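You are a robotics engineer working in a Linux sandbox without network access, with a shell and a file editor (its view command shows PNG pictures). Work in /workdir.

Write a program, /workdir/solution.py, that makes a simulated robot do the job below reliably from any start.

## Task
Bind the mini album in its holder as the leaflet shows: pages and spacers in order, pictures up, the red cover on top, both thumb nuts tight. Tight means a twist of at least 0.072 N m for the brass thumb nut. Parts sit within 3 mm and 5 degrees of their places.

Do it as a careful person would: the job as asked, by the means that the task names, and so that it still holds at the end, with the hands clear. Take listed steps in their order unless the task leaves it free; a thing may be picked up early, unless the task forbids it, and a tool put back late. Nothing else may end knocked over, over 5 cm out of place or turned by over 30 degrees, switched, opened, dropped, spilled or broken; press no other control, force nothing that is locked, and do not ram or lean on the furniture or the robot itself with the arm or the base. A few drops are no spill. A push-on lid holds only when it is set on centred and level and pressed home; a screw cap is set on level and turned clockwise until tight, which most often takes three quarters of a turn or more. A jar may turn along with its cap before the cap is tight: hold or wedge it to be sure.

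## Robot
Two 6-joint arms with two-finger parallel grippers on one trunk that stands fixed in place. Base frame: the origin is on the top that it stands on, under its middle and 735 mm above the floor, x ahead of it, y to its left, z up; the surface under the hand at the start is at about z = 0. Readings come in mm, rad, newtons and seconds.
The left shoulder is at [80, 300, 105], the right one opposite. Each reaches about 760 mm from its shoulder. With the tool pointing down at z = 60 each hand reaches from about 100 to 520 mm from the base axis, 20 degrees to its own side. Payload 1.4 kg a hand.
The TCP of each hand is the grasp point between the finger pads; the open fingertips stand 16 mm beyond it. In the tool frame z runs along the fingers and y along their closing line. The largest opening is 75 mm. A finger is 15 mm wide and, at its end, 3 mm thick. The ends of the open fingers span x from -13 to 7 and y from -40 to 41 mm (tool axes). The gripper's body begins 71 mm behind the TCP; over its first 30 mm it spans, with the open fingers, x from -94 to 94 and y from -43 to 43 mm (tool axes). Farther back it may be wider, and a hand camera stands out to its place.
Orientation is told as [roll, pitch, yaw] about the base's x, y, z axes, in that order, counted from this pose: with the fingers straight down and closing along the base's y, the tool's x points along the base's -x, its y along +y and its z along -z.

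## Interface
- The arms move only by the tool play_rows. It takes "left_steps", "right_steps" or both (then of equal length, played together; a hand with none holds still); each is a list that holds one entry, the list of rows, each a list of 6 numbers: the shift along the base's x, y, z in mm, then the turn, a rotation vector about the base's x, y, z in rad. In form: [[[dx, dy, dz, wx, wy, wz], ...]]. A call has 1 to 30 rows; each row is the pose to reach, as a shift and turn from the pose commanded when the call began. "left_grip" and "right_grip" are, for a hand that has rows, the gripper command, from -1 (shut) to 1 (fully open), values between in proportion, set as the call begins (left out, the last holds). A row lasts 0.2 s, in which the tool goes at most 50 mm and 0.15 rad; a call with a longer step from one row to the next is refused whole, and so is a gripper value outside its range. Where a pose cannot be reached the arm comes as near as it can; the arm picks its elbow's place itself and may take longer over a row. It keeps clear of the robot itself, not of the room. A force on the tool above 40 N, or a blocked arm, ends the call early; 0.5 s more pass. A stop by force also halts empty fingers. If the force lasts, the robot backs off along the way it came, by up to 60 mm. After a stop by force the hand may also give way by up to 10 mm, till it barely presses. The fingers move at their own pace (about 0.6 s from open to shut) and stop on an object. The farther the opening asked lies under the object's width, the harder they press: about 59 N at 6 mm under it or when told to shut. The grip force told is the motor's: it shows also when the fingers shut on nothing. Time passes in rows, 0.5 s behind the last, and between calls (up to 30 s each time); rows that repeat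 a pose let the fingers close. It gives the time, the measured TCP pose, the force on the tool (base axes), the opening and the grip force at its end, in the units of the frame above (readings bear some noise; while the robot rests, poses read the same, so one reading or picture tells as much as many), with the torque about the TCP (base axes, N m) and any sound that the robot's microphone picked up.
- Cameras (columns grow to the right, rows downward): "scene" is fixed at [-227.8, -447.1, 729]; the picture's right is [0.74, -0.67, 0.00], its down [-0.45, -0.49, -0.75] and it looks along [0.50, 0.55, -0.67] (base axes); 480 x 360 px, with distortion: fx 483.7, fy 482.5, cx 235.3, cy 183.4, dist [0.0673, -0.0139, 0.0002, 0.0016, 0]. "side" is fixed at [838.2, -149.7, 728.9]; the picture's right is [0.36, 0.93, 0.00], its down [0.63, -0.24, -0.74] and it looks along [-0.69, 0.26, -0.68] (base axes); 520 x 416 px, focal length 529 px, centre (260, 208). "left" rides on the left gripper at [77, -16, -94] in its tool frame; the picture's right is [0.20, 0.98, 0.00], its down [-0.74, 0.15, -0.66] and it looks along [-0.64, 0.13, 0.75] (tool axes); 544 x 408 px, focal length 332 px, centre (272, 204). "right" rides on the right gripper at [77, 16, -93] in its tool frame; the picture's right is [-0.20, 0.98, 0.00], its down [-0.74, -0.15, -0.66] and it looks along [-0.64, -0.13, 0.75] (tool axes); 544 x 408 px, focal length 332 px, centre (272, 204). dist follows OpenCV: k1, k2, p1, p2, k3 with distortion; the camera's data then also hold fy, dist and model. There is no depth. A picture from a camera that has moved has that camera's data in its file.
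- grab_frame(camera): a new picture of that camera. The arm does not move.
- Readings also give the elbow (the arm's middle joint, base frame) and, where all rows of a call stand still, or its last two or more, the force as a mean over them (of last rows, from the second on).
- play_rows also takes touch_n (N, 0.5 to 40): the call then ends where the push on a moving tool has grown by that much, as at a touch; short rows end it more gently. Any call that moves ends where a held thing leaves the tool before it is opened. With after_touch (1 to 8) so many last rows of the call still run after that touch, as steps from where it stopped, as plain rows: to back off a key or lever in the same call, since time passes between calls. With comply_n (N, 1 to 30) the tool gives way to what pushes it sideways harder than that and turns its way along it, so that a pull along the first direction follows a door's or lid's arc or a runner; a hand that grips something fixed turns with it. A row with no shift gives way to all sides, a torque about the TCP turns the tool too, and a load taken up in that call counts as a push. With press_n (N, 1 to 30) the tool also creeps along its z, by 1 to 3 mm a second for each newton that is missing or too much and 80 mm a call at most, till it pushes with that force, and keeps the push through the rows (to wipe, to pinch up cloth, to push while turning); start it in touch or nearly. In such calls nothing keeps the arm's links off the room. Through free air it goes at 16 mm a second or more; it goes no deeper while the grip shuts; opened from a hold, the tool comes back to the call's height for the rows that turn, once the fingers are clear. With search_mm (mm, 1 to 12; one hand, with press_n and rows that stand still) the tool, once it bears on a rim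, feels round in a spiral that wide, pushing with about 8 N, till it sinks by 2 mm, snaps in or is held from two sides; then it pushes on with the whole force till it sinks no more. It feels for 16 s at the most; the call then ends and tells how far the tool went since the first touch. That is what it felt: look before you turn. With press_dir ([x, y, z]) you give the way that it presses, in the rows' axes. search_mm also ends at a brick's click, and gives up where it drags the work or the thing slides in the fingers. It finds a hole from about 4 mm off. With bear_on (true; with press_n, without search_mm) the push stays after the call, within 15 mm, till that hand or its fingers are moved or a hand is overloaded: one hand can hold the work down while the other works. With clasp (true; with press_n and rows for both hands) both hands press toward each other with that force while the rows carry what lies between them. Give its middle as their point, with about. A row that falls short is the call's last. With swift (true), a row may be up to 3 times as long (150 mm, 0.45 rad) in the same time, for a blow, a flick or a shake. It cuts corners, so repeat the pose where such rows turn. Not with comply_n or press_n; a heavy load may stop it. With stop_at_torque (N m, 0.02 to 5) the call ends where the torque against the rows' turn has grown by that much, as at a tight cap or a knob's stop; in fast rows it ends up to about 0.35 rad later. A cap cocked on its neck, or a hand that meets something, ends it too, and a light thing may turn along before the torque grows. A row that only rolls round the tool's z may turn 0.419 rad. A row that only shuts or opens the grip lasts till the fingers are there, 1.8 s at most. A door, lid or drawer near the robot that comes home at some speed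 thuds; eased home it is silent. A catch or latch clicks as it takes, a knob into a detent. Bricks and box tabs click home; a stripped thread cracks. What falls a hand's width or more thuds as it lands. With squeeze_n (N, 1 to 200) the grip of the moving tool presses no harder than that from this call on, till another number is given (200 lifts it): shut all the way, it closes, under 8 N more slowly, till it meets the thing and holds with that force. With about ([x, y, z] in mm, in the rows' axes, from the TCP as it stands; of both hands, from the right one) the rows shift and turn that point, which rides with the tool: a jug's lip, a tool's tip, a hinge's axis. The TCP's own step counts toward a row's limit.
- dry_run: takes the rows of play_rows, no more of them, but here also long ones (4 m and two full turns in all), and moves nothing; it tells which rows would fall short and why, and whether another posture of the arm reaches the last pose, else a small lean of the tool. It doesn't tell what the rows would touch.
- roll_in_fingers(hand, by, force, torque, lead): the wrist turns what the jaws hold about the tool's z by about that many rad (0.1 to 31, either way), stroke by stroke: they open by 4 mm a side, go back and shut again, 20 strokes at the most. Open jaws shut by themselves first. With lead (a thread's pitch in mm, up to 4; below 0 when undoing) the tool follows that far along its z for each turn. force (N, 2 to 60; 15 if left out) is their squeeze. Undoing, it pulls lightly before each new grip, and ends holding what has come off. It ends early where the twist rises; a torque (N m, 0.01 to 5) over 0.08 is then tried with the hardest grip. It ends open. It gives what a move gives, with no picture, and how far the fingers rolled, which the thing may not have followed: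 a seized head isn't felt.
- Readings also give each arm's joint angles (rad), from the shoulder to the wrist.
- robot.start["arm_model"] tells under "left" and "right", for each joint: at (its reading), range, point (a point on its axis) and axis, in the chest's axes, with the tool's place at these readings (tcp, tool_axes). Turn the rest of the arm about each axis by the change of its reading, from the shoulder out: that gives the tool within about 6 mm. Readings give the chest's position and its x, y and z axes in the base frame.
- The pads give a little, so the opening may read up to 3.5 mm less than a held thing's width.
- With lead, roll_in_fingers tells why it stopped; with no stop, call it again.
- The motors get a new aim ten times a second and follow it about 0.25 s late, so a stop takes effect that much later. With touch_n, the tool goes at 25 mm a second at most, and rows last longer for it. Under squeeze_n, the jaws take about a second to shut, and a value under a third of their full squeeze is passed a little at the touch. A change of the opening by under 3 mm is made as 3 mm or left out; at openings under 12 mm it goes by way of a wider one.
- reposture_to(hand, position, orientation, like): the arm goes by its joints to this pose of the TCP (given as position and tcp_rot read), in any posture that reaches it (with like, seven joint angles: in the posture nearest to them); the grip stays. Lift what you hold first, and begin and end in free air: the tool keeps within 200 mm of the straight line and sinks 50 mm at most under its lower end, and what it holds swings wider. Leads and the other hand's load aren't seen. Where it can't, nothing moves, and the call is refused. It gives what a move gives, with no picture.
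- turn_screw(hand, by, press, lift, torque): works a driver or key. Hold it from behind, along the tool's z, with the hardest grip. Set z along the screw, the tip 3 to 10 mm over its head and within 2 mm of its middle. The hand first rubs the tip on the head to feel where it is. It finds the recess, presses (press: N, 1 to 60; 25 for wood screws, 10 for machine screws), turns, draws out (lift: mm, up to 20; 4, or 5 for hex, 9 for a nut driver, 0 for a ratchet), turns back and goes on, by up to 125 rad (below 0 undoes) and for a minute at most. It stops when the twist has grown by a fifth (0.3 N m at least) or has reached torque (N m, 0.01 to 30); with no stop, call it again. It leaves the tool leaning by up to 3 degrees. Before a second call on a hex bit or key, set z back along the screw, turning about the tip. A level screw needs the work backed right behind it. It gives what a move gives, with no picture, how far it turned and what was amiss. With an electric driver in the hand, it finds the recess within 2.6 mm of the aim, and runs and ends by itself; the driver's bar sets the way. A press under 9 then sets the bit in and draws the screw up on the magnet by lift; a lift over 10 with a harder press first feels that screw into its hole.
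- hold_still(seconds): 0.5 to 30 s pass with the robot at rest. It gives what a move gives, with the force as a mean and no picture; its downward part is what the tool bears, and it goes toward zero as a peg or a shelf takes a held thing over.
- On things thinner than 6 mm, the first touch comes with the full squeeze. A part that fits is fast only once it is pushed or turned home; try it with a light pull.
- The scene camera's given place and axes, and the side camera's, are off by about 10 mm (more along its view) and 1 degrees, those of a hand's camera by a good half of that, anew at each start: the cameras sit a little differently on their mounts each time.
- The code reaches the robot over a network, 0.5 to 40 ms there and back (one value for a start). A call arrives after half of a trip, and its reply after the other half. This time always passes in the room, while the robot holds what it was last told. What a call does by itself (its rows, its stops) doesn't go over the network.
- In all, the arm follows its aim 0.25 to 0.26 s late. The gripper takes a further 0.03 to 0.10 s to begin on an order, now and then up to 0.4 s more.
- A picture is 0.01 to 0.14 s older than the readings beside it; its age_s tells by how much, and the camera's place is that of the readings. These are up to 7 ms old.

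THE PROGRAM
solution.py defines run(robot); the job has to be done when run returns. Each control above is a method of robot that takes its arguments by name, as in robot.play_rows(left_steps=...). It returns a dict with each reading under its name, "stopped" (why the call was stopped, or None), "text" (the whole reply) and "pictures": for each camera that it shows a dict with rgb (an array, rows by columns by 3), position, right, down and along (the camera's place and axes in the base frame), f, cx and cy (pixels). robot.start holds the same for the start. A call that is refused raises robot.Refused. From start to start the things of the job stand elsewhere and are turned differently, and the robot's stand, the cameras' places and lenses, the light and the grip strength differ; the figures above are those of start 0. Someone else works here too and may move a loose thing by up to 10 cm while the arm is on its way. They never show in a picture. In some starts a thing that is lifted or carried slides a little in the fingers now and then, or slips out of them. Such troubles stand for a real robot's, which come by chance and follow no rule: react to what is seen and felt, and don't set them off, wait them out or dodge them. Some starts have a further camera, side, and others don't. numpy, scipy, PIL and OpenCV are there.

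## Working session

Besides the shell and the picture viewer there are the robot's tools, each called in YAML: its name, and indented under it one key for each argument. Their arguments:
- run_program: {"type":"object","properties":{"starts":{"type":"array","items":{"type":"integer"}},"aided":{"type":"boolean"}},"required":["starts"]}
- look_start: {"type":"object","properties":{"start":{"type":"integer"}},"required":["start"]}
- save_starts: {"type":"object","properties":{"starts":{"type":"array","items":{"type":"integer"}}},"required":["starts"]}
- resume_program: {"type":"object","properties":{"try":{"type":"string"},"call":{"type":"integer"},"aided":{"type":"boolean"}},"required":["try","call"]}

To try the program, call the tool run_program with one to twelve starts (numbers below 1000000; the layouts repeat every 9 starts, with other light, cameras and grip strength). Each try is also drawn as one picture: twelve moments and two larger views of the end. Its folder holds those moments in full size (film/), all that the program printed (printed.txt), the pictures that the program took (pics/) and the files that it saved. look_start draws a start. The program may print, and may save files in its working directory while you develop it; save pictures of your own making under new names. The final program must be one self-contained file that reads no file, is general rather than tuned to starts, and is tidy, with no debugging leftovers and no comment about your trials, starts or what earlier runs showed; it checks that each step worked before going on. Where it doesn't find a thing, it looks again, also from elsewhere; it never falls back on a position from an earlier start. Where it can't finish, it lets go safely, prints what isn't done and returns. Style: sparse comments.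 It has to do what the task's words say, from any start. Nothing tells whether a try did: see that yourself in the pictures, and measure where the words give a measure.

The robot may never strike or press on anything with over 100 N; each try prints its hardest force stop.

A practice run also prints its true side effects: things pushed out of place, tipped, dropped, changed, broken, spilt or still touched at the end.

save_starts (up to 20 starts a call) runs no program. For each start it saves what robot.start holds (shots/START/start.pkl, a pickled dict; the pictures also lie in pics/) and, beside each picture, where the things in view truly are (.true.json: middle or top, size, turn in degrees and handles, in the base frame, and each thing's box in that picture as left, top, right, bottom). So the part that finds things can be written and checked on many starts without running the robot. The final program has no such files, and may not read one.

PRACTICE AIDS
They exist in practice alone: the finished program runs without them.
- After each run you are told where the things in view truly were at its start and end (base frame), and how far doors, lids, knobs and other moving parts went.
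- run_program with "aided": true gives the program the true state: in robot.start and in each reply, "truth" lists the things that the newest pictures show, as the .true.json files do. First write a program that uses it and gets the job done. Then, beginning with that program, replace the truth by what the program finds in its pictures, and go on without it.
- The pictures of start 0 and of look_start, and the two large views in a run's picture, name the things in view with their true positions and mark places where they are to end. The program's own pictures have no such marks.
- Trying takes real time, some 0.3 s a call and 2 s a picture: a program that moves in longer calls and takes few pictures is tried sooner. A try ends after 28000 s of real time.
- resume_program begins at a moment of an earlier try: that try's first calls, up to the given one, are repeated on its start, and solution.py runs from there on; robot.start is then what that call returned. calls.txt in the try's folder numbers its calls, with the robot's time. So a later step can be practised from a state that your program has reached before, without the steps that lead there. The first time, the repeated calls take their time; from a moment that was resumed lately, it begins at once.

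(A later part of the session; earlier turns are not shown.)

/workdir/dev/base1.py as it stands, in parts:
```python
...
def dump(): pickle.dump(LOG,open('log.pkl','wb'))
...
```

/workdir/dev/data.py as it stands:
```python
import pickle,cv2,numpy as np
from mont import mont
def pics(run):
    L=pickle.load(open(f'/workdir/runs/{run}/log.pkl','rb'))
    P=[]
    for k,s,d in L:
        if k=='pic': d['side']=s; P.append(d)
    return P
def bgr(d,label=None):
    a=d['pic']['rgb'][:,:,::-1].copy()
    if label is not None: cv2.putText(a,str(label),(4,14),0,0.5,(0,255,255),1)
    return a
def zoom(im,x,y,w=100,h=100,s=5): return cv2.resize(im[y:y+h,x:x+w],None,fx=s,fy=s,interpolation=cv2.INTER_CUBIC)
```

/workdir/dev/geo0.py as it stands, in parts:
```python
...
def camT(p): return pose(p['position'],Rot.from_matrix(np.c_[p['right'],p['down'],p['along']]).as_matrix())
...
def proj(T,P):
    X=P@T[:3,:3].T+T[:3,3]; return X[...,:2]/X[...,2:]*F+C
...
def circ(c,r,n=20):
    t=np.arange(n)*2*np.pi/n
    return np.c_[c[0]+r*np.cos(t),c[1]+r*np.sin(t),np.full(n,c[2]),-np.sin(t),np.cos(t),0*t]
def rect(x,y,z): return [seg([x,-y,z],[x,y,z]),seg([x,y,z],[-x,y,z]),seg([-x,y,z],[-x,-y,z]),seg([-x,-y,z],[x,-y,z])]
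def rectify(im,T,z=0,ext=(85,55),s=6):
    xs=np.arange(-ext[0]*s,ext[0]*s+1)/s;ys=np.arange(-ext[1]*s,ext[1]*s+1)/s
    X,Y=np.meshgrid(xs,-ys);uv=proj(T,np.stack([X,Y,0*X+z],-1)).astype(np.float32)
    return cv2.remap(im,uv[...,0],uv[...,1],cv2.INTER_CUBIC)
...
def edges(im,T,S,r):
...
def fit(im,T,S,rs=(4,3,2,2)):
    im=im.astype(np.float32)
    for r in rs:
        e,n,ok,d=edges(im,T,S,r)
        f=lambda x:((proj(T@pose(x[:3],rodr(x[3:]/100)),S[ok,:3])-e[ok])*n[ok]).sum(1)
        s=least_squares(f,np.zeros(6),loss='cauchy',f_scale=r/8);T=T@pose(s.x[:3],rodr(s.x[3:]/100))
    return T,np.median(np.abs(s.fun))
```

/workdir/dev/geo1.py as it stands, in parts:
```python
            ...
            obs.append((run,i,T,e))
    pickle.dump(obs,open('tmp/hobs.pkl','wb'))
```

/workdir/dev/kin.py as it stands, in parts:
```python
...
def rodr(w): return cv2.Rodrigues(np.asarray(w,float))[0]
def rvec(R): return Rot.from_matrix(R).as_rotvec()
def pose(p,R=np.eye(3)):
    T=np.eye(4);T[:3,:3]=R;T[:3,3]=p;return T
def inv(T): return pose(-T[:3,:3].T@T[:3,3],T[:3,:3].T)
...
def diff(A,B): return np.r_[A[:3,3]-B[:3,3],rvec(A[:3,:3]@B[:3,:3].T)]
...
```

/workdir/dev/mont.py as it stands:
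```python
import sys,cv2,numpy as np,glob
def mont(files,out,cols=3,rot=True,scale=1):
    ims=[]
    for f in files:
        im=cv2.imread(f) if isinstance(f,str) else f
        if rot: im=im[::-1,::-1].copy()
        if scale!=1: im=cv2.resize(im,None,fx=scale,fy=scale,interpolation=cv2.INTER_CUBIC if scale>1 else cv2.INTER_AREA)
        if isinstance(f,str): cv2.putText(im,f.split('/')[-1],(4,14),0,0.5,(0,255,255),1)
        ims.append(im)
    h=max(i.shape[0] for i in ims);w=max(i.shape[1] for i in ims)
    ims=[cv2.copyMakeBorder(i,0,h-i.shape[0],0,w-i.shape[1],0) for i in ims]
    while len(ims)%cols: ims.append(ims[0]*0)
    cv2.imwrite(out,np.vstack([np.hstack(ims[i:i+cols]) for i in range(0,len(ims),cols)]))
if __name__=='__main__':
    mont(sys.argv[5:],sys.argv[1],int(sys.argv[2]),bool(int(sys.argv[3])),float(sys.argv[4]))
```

```bash
cd /workdir; cat > dev/geo2.py <<'E'
from geo1 import *
obs=pickle.load(open('tmp/hobs.pkl','rb'))
PP={r:pics(r) for r in set(o[0] for o in obs)}
obs=[o for o in obs if o[2] is not None and not(o[1]==40 or (o[0][-1]=='7' and o[1]==39) or (o[0][-1]=='3' and o[1]==16))]
def model(p):
    a,b,sx,sy,sr,sz,lx,ly0,ly1,lz=p
    R=rect(a,b,0);R=[np.c_[s[:,:3],s[:,3:]] for s in R]
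    def sg(A,B,n):
        A=np.array(A,float);B=np.array(B,float);t=(np.arange(n)+.5)/n;return np.c_[A+t[:,None]*(B-A),np.tile((B-A)/np.linalg.norm(B-A),(n,1))]
    return [sg([a,-b,0],[a,b,0],40),sg([a,b,0],[-a,b,0],60),sg([-a,-b,0],[a,-b,0],60)]+[circ((i*sx,j*sy,sz),sr,16) for i in(-1,1) for j in(-1,1)]+[sg([lx,ly0,lz],[lx,ly1,lz],20),sg([-lx,ly0,lz],[-lx,ly1,lz],20),sg([-lx,ly0,lz],[lx,ly0,lz],50),sg([-lx,ly1,lz],[lx,ly1,lz],50)]
p=np.array([76,45,69,38,3.8,0.3,56,-26,13,0.1]);Ts=[o[2] for o in obs];ims=[bgr(PP[o[0]][o[1]]).astype(np.float32) for o in obs]
for it in range(4):
    S=np.vstack(model(p))
    Ts=[fit(im,T,S,(4,2,1.5) if it==0 else (1.5,))[0] for im,T in zip(ims,Ts)]
    E=[edges(im,T,S,1.5) for im,T in zip(ims,Ts)]
    def f(x):
        S=np.vstack(model(x[:10]));r=[[(x[6]-56)*100]]
        for k,(T,(e,n,ok,d)) in enumerate(zip(Ts,E)):
            y=x[10+6*k:16+6*k];r.append(((proj(T@pose(y[:3],rodr(y[3:]/100)),S[ok,:3])-e[ok])*n[ok]).sum(1))
        return np.concatenate(r)
    s=least_squares(f,np.r_[p,np.zeros(6*len(Ts))],loss='cauchy',f_scale=0.3,max_nfev=8);p=s.x[:10]
    Ts=[T@pose(s.x[10+6*k:13+6*k],rodr(s.x[13+6*k:16+6*k]/100)) for k,T in enumerate(Ts)]
    print(p,np.median(np.abs(s.fun)))
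pickle.dump([(o[0],o[1],T) for o,T in zip(obs,Ts)],open('tmp/hobs2.pkl','wb'))
for o,T in zip(obs,Ts):
    W=camT(PP[o[0]][o[1]]['pic'])@T;print(o[0],o[1],W[:3,3],np.degrees(rvec(W[:3,:3])),inv(T)[:3,3])
A=np.median([rectify(im,T) for im,T in zip(ims,Ts)],0).astype(np.uint8)
cv2.imwrite('tmp/a.png',np.vstack([A,rectify(ims[3],Ts[3]).clip(0,255).astype(np.uint8)]))
E
time python3 dev/geo2.py
```

```text
[ 75.72  45.01  69.09  37.94   3.63   0.92  56.12 -25.94  12.38   0.75] 0.1505032483394339
[ 67.41  39.76  60.4   33.13   3.14   2.04  49.07 -22.82  10.65   1.97] 0.12930413309362127
[ 76.72  45.15  68.4   37.51   3.56   2.7   55.56 -25.85  12.05   2.63] 0.12492612326322067
[ 77.31  45.49  68.9   37.79   3.59   2.75  55.97 -26.04  12.13   2.68] 0.12700348463485592
006_start0 12 [243.43  84.96  23.55] [-1.87 -0.54  5.05] [-79.87 -18.15 163.58]
006_start0 13 [240.64  82.3   20.24] [-0.98 -0.65  4.39] [-62.33  10.22 184.94]
006_start0 14 [243.36  84.79  23.04] [-1.85 -0.67  5.01] [-103.95   10.5   169.06]
006_start0 15 [238.68  83.63  21.73] [-1.83 -0.96  4.46] [-104.4   -26.6   176.53]
006_start0 16 [243.36  82.04  21.67] [-2.02 -1.55  4.76] [-77.96  -1.83 166.82]
006_start0 17 [239.24  84.84  21.72] [-0.91 -0.4   5.11] [-76.36 -57.01 176.67]
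006_start0 18 [240.32  83.69  21.4 ] [-1.64 -1.24  4.41] [-103.49    1.43  178.87]
006_start0 19 [240.62  83.82  22.17] [-1.62 -0.71  5.12] [-83.09 -30.24 173.56]
006_start0 38 [237.38  96.82  21.15] [ 5.    1.86 -3.74] [-110.57  -32.66  171.4 ]
006_start0 39 [235.24  93.25  23.05] [ 4.95  1.55 -3.98] [-102.56   26.78  152.32]
006_start0 41 [242.95  94.32  24.29] [ 5.57  1.45 -4.2 ] [-107.22  -59.14  163.54]
006_start3 12 [285.87  92.46  14.58] [0.08 1.81 2.15] [-77.38 -24.23 170.71]
006_start3 13 [288.15  98.67  17.94] [0.66 1.9  1.5 ] [-67.47  -4.95 184.41]
006_start3 14 [288.35  96.67  13.64] [-0.12  1.4   2.12] [-103.76   -3.38  171.77]
006_start3 15 [286.46  99.65  18.59] [0.68 1.63 1.59] [-105.81  -39.59  176.97]
006_start3 17 [283.91  96.35  18.7 ] [0.95 2.08 2.24] [-75.2  -68.32 178.72]
006_start3 18 [289.25 100.2   18.35] [0.54 1.28 1.48] [-106.87  -14.05  173.77]
006_start3 19 [285.96  97.61  18.71] [0.38 2.01 2.25] [-85.34 -43.44 174.84]
006_start3 38 [290.23  67.01  20.27] [-2.52  2.31  1.14] [-122.92  -13.93  170.23]
006_start3 39 [289.36  71.81  19.05] [-2.18  2.66  0.93] [-112.56   37.57  158.49]
006_start3 41 [288.61  67.53  19.17] [-2.25  2.72  1.21] [-114.91  -43.75  161.04]
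006_start7 12 [294.57  82.44  12.84] [-0.89 -1.74 -2.87] [-73.48 -21.23 178.62]
006_start7 13 [295.73  79.46  10.37] [-1.21 -0.82 -3.46] [-67.22   2.28 195.05]
006_start7 14 [297.39  79.79  12.94] [-1.05 -1.9  -2.84] [-103.48    3.3   178.73]
006_start7 15 [295.08  79.46  12.72] [-1.13 -0.48 -3.29] [-107.01  -34.75  184.8 ]
006_start7 16 [295.94  82.51  13.02] [-0.97 -0.89 -3.25] [-80.22 -13.16 172.6 ]
006_start7 17 [294.39  82.06  11.9 ] [-1.12 -0.59 -2.84] [-70.42 -66.72 186.03]
006_start7 18 [294.9   77.6   12.21] [-1.66 -0.81 -3.53] [-107.73   -7.04  184.31]
006_start7 19 [295.23  80.67  12.21] [-1.54 -0.65 -2.84] [-83.49 -37.2  186.48]
006_start7 38 [283.5  100.71  33.19] [ 3.41 -3.1  -0.2 ] [-98.5  -32.6  167.91]
006_start7 41 [284.75  99.64  34.8 ] [ 3.93 -3.56 -0.2 ] [-92.69 -61.45 160.23]
real	0m13.998s
user	0m18.708s
sys	0m1.014s
```

View /workdir/tmp/a.png

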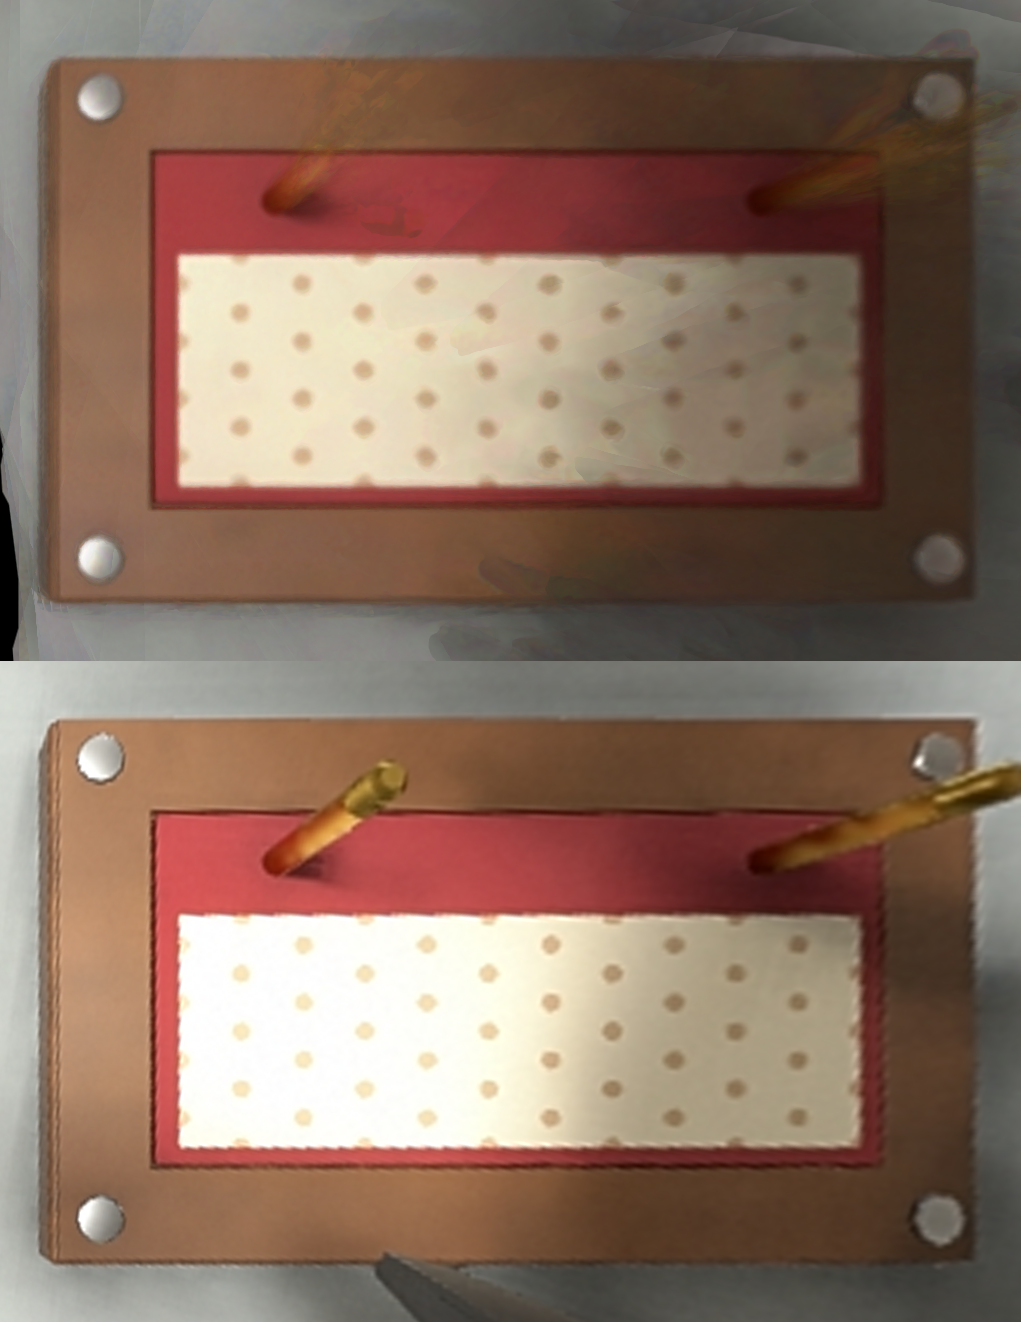

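```bash
cd /workdir; python3 - <<'E'
import sys;sys.path.insert(0,'dev')
from data import *
a=cv2.imread('runs/003_start0/pics/031_left.png')[::-1,::-1]
b=cv2.imread('runs/003_start0/pics/020_left.png')[::-1,::-1]
c=cv2.imread('runs/003_start0/pics/024_left.png')[::-1,::-1]
P=pics('006_start0');Q=pics('006_start7')
mont([zoom(a,155,345,70,63,7),zoom(b,470,200,70,63,7),zoom(c,380,345,70,63,7),zoom(bgr(P[47]),240,150,70,63,7),zoom(bgr(P[47]),350,145,70,63,7),zoom(bgr(P[9]),290,30,70,63,7)],'tmp/a.png',3,False)
E
```

```text
(no output)
```

View /workdir/tmp/a.png

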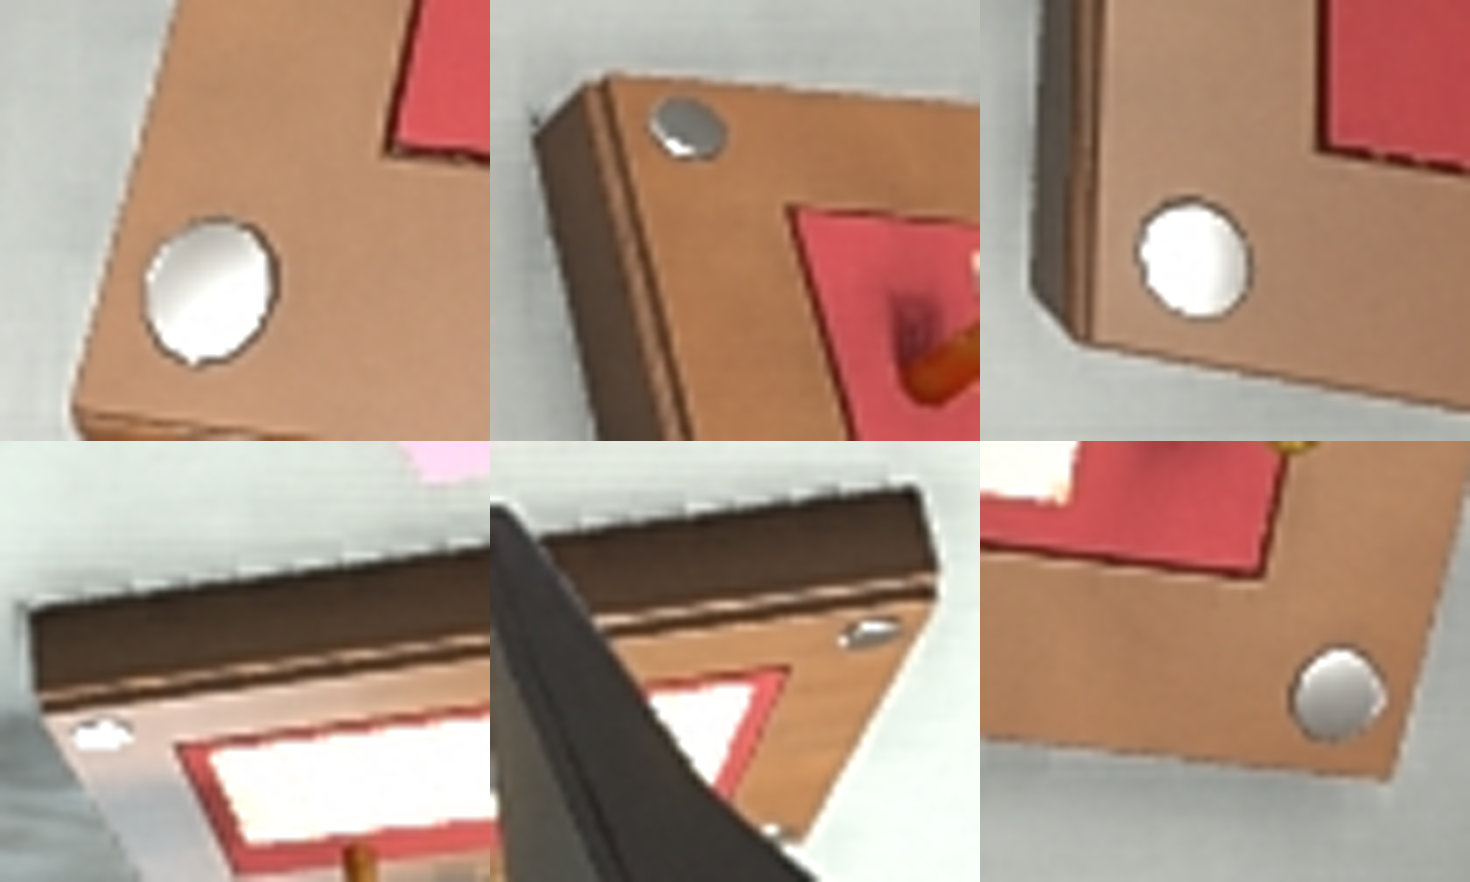

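```bash
cd /workdir; cat > dev/geo3.py <<'E'
from geo1 import *
obs=pickle.load(open('tmp/hobs2.pkl','rb'))
PP={r:pics(r) for r in set(o[0] for o in obs)}
ims=[bgr(PP[o[0]][o[1]]).astype(np.float32) for o in obs];Ts=[o[2]@pose([0,0,2.5]) for o in obs]
def sg(A,B,n):
    A=np.array(A,float);B=np.array(B,float);t=(np.arange(n)+.5)/n;return np.c_[A+t[:,None]*(B-A),np.tile((B-A)/np.linalg.norm(B-A),(n,1))]
names='a b h sx sy sr sz lx ly0 ly1 pr px py ox ab'.split()
def model(p,cam):
    a,b,h,sx,sy,sr,sz,lx,ly0,ly1,pr,px,py,ox,ab=p;S=[]
    for A,B,n,out in(([a,-b],[a,b],40,cam[0]>76),([a,b],[-a,b],60,cam[1]>45),([-a,b],[-a,-b],40,cam[0]<-76),([-a,-b],[a,-b],60,cam[1]<-45)):
        z=-17 if out else h;k=1+ab/76 if out else 1
        S.append(sg([A[0]*k,A[1]*k,z],[B[0]*k,B[1]*k,z],n))
    S+=[circ((i*sx,j*sy,sz),sr,16) for i in(-1,1) for j in(-1,1)];lz=0.05
    S+=[sg([lx,ly0,lz],[lx,ly1,lz],20),sg([-lx,ly0,lz],[-lx,ly1,lz],20),sg([-lx,ly0,lz],[lx,ly0,lz],50),sg([-lx,ly1,lz],[lx,ly1,lz],50)]
    for x in(-px,px):
        c=np.array([x+ox,py]);d=cam[:2]-c;L=np.linalg.norm(d);d/=L
        for s in(-1,1):
            e=c+pr*(s*np.array([d[1],-d[0]])*math.sqrt(1-(2.5/L)**2)+d*2.5/L)
            S.append(sg([*e,2],[*e,37],18))
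    return np.vstack(S)
p=np.array([76,45,-1,69,38,3.5,-1,56,-26,12.3,2.4,40,21,0,0.])
for it in range(5):
    cams=[inv(T)[:3,3] for T in Ts]
    Ts=[fit(im,T,model(p,c),(3,2,1.5) if it==0 else (1.5,))[0] for im,T,c in zip(ims,Ts,cams)]
    E=[edges(im,T,model(p,c),1.5) for im,T,c in zip(ims,Ts,cams)];N=len(p)
    def f(x):
        r=[]
        q=x[:N].copy();q[11]=40
        for k,(T,(e,n,ok,d)) in enumerate(zip(Ts,E)):
            y=x[N+6*k:N+6+6*k];r.append(((proj(T@pose(y[:3],rodr(y[3:]/100)),model(q,cams[k])[ok,:3])-e[ok])*n[ok]).sum(1))
        return np.concatenate(r)
    from scipy.sparse import lil_matrix
    cnt=[e[2].sum() for e in E];sp=lil_matrix((sum(cnt),N+6*len(Ts)));o=0
    sp[:,:N]=1
    for k,c in enumerate(cnt): sp[o:o+c,N+6*k:N+6*k+6]=1;o+=c
    s=least_squares(f,np.r_[p,np.zeros(6*len(Ts))],loss='cauchy',f_scale=0.3,max_nfev=12,jac_sparsity=sp,x_scale='jac');p=s.x[:N];p[11]=40
    Ts=[T@pose(s.x[N+6*k:N+3+6*k],rodr(s.x[N+3+6*k:N+6+6*k]/100)) for k,T in enumerate(Ts)]
    print(dict(zip(names,p.round(2).tolist())),np.median(np.abs(s.fun)))
pickle.dump([(o[0],o[1],T) for o,T in zip(obs,Ts)],open('tmp/hobs3.pkl','wb'))
out=[]
for k in (0,3,5,8,12,22):
  for x in(-40,40):
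    T=Ts[k];c=proj(T,np.array([x+p[13],p[12],38.])).astype(int)-15;z=zoom(ims[k].astype(np.uint8),c[0],c[1],30,30,8)
    for zz,r in((40,1.5),(39,2.5),(30,2.5)):
        for u in (proj(T,circ((x+p[13],p[12],zz),r,24)[:,:3])-c+.5)*8: cv2.circle(z,tuple(u.astype(int)),1,(255,0,0))
    out.append(z)
mont(out,'tmp/a.png',6,False)
E
time python3 dev/geo3.py
```

```text
{'a': 76.18, 'b': 45.05, 'h': -1.36, 'sx': 68.87, 'sy': 37.72, 'sr': 3.54, 'sz': 0.1, 'lx': 55.96, 'ly0': -25.93, 'ly1': 12.22, 'pr': 2.39, 'px': 40.0, 'py': 20.97, 'ox': 0.07, 'ab': 0.17} 0.15982331444317213
{'a': 76.24, 'b': 45.09, 'h': -1.54, 'sx': 68.84, 'sy': 37.72, 'sr': 3.59, 'sz': 0.24, 'lx': 55.92, 'ly0': -25.95, 'ly1': 12.2, 'pr': 2.39, 'px': 40.0, 'py': 20.96, 'ox': 0.11, 'ab': 0.15} 0.1526119751583396
{'a': 76.28, 'b': 45.13, 'h': -1.64, 'sx': 68.82, 'sy': 37.74, 'sr': 3.59, 'sz': 0.21, 'lx': 55.9, 'ly0': -25.96, 'ly1': 12.19, 'pr': 2.39, 'px': 40.0, 'py': 20.95, 'ox': 0.13, 'ab': 0.11} 0.15023680173628967
{'a': 76.31, 'b': 45.16, 'h': -1.72, 'sx': 68.8, 'sy': 37.75, 'sr': 3.59, 'sz': 0.19, 'lx': 55.88, 'ly0': -25.97, 'ly1': 12.18, 'pr': 2.39, 'px': 40.0, 'py': 20.94, 'ox': 0.14, 'ab': 0.08} 0.14950927830993144
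{'a': 76.33, 'b': 45.18, 'h': -1.77, 'sx': 68.8, 'sy': 37.75, 'sr': 3.59, 'sz': 0.18, 'lx': 55.88, 'ly0': -25.97, 'ly1': 12.18, 'pr': 2.39, 'px': 40.0, 'py': 20.93, 'ox': 0.15, 'ab': 0.05} 0.14913426926316398
real	0m18.909s
user	0m24.589s
sys	0m0.232s
```

View /workdir/tmp/a.png

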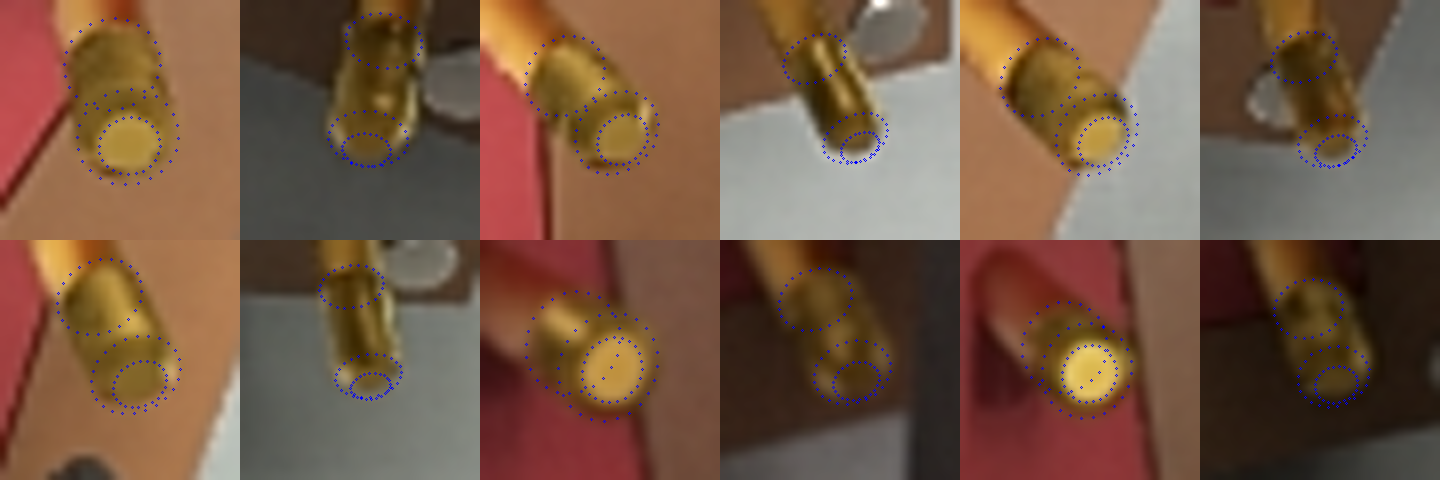

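```bash
cd /workdir; cat > dev/geo4.py <<'E'
from geo1 import *
# finger silhouettes
data=[]
for run in('006_start0','006_start3','006_start7'):
    for d in pics(run):
        if d['tag']!='finger' or d['gap']<10:continue
        g=d['pic']['rgb'].astype(np.float32).mean(2)
        X=inv(d['T'])@camT(d['pic'])
        fg=np.median(np.r_[g[260:300,120:150].ravel()]) if 0 else None
        th=0.5*(np.percentile(g[150:330],10)+np.percentile(g[120:260,150:420],50))
        th=min(th,np.percentile(g[150:330],10)*1.9)
        m=(g<th).astype(np.uint8);m[290:]=0
        n,lab,st,_=cv2.connectedComponentsWithStats(m)
        ids=[i for i in range(1,n) if st[i,1]+st[i,3]==290 and st[i,3]>70 and st[i,4]>1200]
        ids.sort(key=lambda i:st[i,0]+st[i,2]/2)
        if len(ids)!=2:print('skip',run,d['side'],d['gap']);continue
        for sg,i in zip((-1,1),ids):
            c=max(cv2.findContours((lab==i).astype(np.uint8),cv2.RETR_EXTERNAL,cv2.CHAIN_APPROX_NONE)[0],key=len)[:,0].astype(float)
            t=np.roll(c,-3,0)-np.roll(c,3,0);t/=np.linalg.norm(t,axis=1)[:,None]+1e-9;nn=np.c_[t[:,1],-t[:,0]]
            o=np.arange(-3,3.01,.25);U=(c[:,None]+o[None,:,None]*nn[:,None]).astype(np.float32);G=cv2.remap(g,U[...,0],U[...,1],cv2.INTER_CUBIC)
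            gr=np.abs(G[:,4:]-G[:,:-4]);e=c+o[2:-2][gr.argmax(1)][:,None]*nn
            k=c[:,1]<286
            data.append(dict(run=run,side=d['side'],gap=d['gap'],sg=sg,e=e[k],X=X))
pickle.dump(data,open('tmp/fing.pkl','wb'))
for D in data:
    e=D['e'];top=e[e[:,1]<e[:,1].min()+0.8].mean(0);D['top']=top
for run in('006_start0','006_start3','006_start7'):
  for side in('left','right'):
    DD=[D for D in data if D['run']==run and D['side']==side]
    X=DD[0]['X']
    def f(x): return np.concatenate([proj(inv(X),np.array([x[0],x[1]+D['sg']*(D['gap']/2+x[3]),x[2]]))-D['top'] for D in DD])
    s=least_squares(f,[6,0,16,1]);print(run,side,s.x,s.fun.round(1),X[:3,3])
print(DD[0]['X'],data[0]['X'])
E
python3 dev/geo4.py
```

```text
skip 006_start0 right 58.0
skip 006_start0 right 17.1
skip 006_start3 right 16.8
skip 006_start7 right 74.9
skip 006_start7 right 58.1
skip 006_start7 right 16.5
006_start0 left [4.77 5.71 8.95 1.37] [-0.3 -0.4 -0.3  0.4  0.2 -0.2 -0.1  0.3  0.2  0.1  0.3 -0.2] [ 77.57 -14.96 -94.02]
006_start0 right [-193.18  -64.67  302.67  102.66] [-0.1 -0.4  0.1  0.3] [ 77.03  17.38 -94.11]
006_start3 left [10.52  5.59 15.76  1.63] [ 0.1 -0.4  0.1  0.5  0.1 -0.3 -0.2  0.3 -0.1 -0.1 -0.1 -0. ] [ 76.85 -16.73 -94.01]
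006_start3 right [ 5.7  -3.11 15.77  3.75] [  1.8   8.    2.2  10.5   1.    8.4  -4.9 -25.9] [ 77.93  15.15 -93.87]
006_start7 left [ 1.55  2.36 18.21  1.48] [ 0.1  0.7  0.4 -0.8 -0.2  0.5 -0.1 -0.6 -0.2  0.5 -0.1 -0.4] [ 76.62 -15.31 -93.78]Traceback (most recent call last):
  File "/workdir/dev/geo4.py", line 30, in <module>
    X=DD[0]['X']
      ~~^^^
IndexError: list index out of range
```

```bash
cd /workdir; cat > dev/geo5.py <<'E'
from geo1 import *
data=[D for D in pickle.load(open('tmp/fing.pkl','rb')) if (D['side']=='left' and (D['gap']>50 or D['sg']>0)) or (D['run'][-1]=='0' and D['gap']>70 and 0)]
keys=sorted(set((D['run'],D['side']) for D in data))
def mount(side):
    s=1 if side=='left' else -1
    return pose([77,-16*s,-94],Rot.from_matrix(np.array([[0.205*s,0.979,0],[-0.737,0.154*s,-0.658],[-0.644,0.135*s,0.753]]).T).as_matrix())
ZA=np.array([15.5,8,0,-6,-12,-20,-30,-40]);ZC=np.array([16,8,0,-10,-20,-35])
def curves(p):
    A=np.c_[p[:8],p[8:16],ZA];Cc=np.c_[p[16:22],np.zeros(6),ZC]
    Cc=np.vstack([[p[0],0,16],Cc]);A=np.vstack([[p[0],0,16],[p[0],1.5,16],A]);return A,Cc
def dist(e,poly):
    a=poly[:-1];d=poly[1:]-a;t=np.clip(((e[:,None]-a)*d).sum(2)/(d*d).sum(1),0,1)
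    v=e[:,None]-a-t[...,None]*d;D=np.linalg.norm(v,axis=2);i=D.argmin(1);r=np.arange(len(e))
    return D[r,i]*np.sign(v[r,i,0]*d[i,1]-v[r,i,1]*d[i,0])
p0=np.r_[6+0*ZA,[2,3,4,6,8,11,15,19],[-6,-10,-15,-22,-32,-50]]
t0={'0':[1.2,-5.7,7],'3':[-4.5,-5.6,0.2],'7':[4.5,-2.4,-2.2]}
def f(x,full=False):
    A,Cc=curves(x[:22]);r=[[(x[0]-6)*20],np.diff(np.diff(x[:8])/np.diff(ZA))*60]
    for k,key in enumerate(keys):
        y=x[22+6*k:28+6*k];X=mount(key[1]);X=pose(X[:3,3]+y[:3],rodr(np.radians(y[3:]))@X[:3,:3]);r.append(y[3:]/0.6*2)
        for D in data:
            if (D['run'],D['side'])!=key:continue
            m=np.array([1,D['sg'],1]);o=np.array([0,D['sg']*D['gap']/2,0])
            poly=proj(inv(X),np.vstack([A[::-1],Cc[1:]])*m+o)
            r.append(dist(D['e'][::2],poly))
    return np.concatenate(r)
x0=np.r_[p0,np.concatenate([np.r_[t0[k[0][-1]],0,0,0] for k in keys])]
s=least_squares(f,x0,loss='soft_l1',f_scale=2,x_scale='jac');s=least_squares(f,s.x,loss='cauchy',f_scale=.4,x_scale='jac')
A,Cc=curves(s.x);print(A,Cc,s.x[22:].reshape(-1,6),np.median(np.abs(s.fun)),np.percentile(np.abs(s.fun),90),sep='\n')
P=pics('006_start0');print(np.mean([inv(d['T'])@camT(d['pic']) for d in P if d['side']=='left'],0).round(4).tolist(),np.mean([inv(d['T'])@camT(d['pic']) for d in P if d['side']=='right'],0).round(4).tolist())
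print(np.std([diff(inv(d['T'])@camT(d['pic']),mount('left')) for d in P if d['side']=='left'],0).round(4).tolist())
E
python3 dev/geo5.py
```

```text
[[  6.     0.    16.  ]
 [  6.     1.5   16.  ]
 [  6.     2.77  15.5 ]
 [  4.41   4.26   8.  ]
 [  2.72   5.89   0.  ]
 [  1.45   7.01  -6.  ]
 [  0.21   8.61 -12.  ]
 [ -1.45  12.36 -20.  ]
 [-16.04  28.22 -30.  ]
 [ 70.41  92.3  -40.  ]]
[[     6.        0.       16.  ]
 [    -6.15      0.       16.  ]
 [   -17.17      0.        8.  ]
 [   -25.94      0.        0.  ]
 [   -36.94      0.      -10.  ]
 [    93.4       0.      -20.  ]
 [-71301.81      0.      -35.  ]]
[[-17.06  -4.62  -5.91  -0.21  10.35   0.73]
 [-27.32  -7.86 -11.16  -0.6   11.57   0.21]
 [-18.36  -3.18 -14.73  -0.32  10.93  -0.27]]
0.2877837732985048
3.977593206647241
[[0.2048, -0.738, -0.643, 78.2117], [0.9788, 0.1538, 0.1353, -15.7266], [-0.001, -0.6571, 0.7538, -93.804], [0.0, 0.0, 0.0, 1.0]] [[-0.2009, -0.7383, -0.6438, 76.615], [0.9796, -0.1523, -0.131, 15.9014], [-0.0014, -0.657, 0.7539, -94.0393], [0.0, 0.0, 0.0, 1.0]]
[0.3041, 0.4561, 0.1876, 0.0009, 0.0011, 0.0007]
```

```bash
cd /workdir; python3 - <<'E'
s=open('dev/geo5.py').read()
s=s.replace("r.append(dist(D['e'][::2],poly))","d=dist(D['e'][::2],poly);r.append(np.sign(d)*np.sqrt(np.log1p((d/SC)**2))*SC)")
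s=s.replace("s=least_squares(f,x0,loss='soft_l1',f_scale=2,x_scale='jac');s=least_squares(f,s.x,loss='cauchy',f_scale=.4,x_scale='jac')","SC=5;s=least_squares(f,x0);SC=.4;s=least_squares(f,s.x)")
s=s.replace("r=[[(x[0]-6)*20],","r=[[(x[0]-6)*20],(x[:22]-p0)*0.03,")
s=s.replace("ZA=np.array([15.5,8,0,-6,-12,-20,-30,-40])","ZA=np.array([14.5,8,0,-5,-10,-16,-24,-36])").replace("ZC=np.array([16,8,0,-10,-20,-35])","ZC=np.array([16,12,6,0,-6,-16])").replace("[-6,-10,-15,-22,-32,-50]","[-6,-9,-13,-17,-21,-28]")
s=s[:s.index("P=pics('006_start0')")]
open('dev/geo5.py','w').write(s)
E
python3 dev/geo5.py
```

```text
[[  6.     0.    16.  ]
 [  6.     1.5   16.  ]
 [  6.     2.88  14.5 ]
 [  5.84   4.09   8.  ]
 [  5.7    5.67   0.  ]
 [  5.65   6.61  -5.  ]
 [  5.62   7.55 -10.  ]
 [  5.59  10.02 -16.  ]
 [  5.49  13.53 -24.  ]
 [  5.18  18.92 -36.  ]]
[[  6.     0.    16.  ]
 [ -5.45   0.    16.  ]
 [ -9.03   0.    12.  ]
 [-14.55   0.     6.  ]
 [-19.41   0.     0.  ]
 [-23.34   0.    -6.  ]
 [-31.12   0.   -16.  ]]
[[ 2.62 -4.79  6.93 -0.1  -0.21  0.39]
 [-5.02 -6.95  0.51 -0.31  0.32  0.37]
 [ 3.87 -2.7  -1.37 -0.08 -0.08 -0.27]]
0.21095826630562242
1.168123241350644
```

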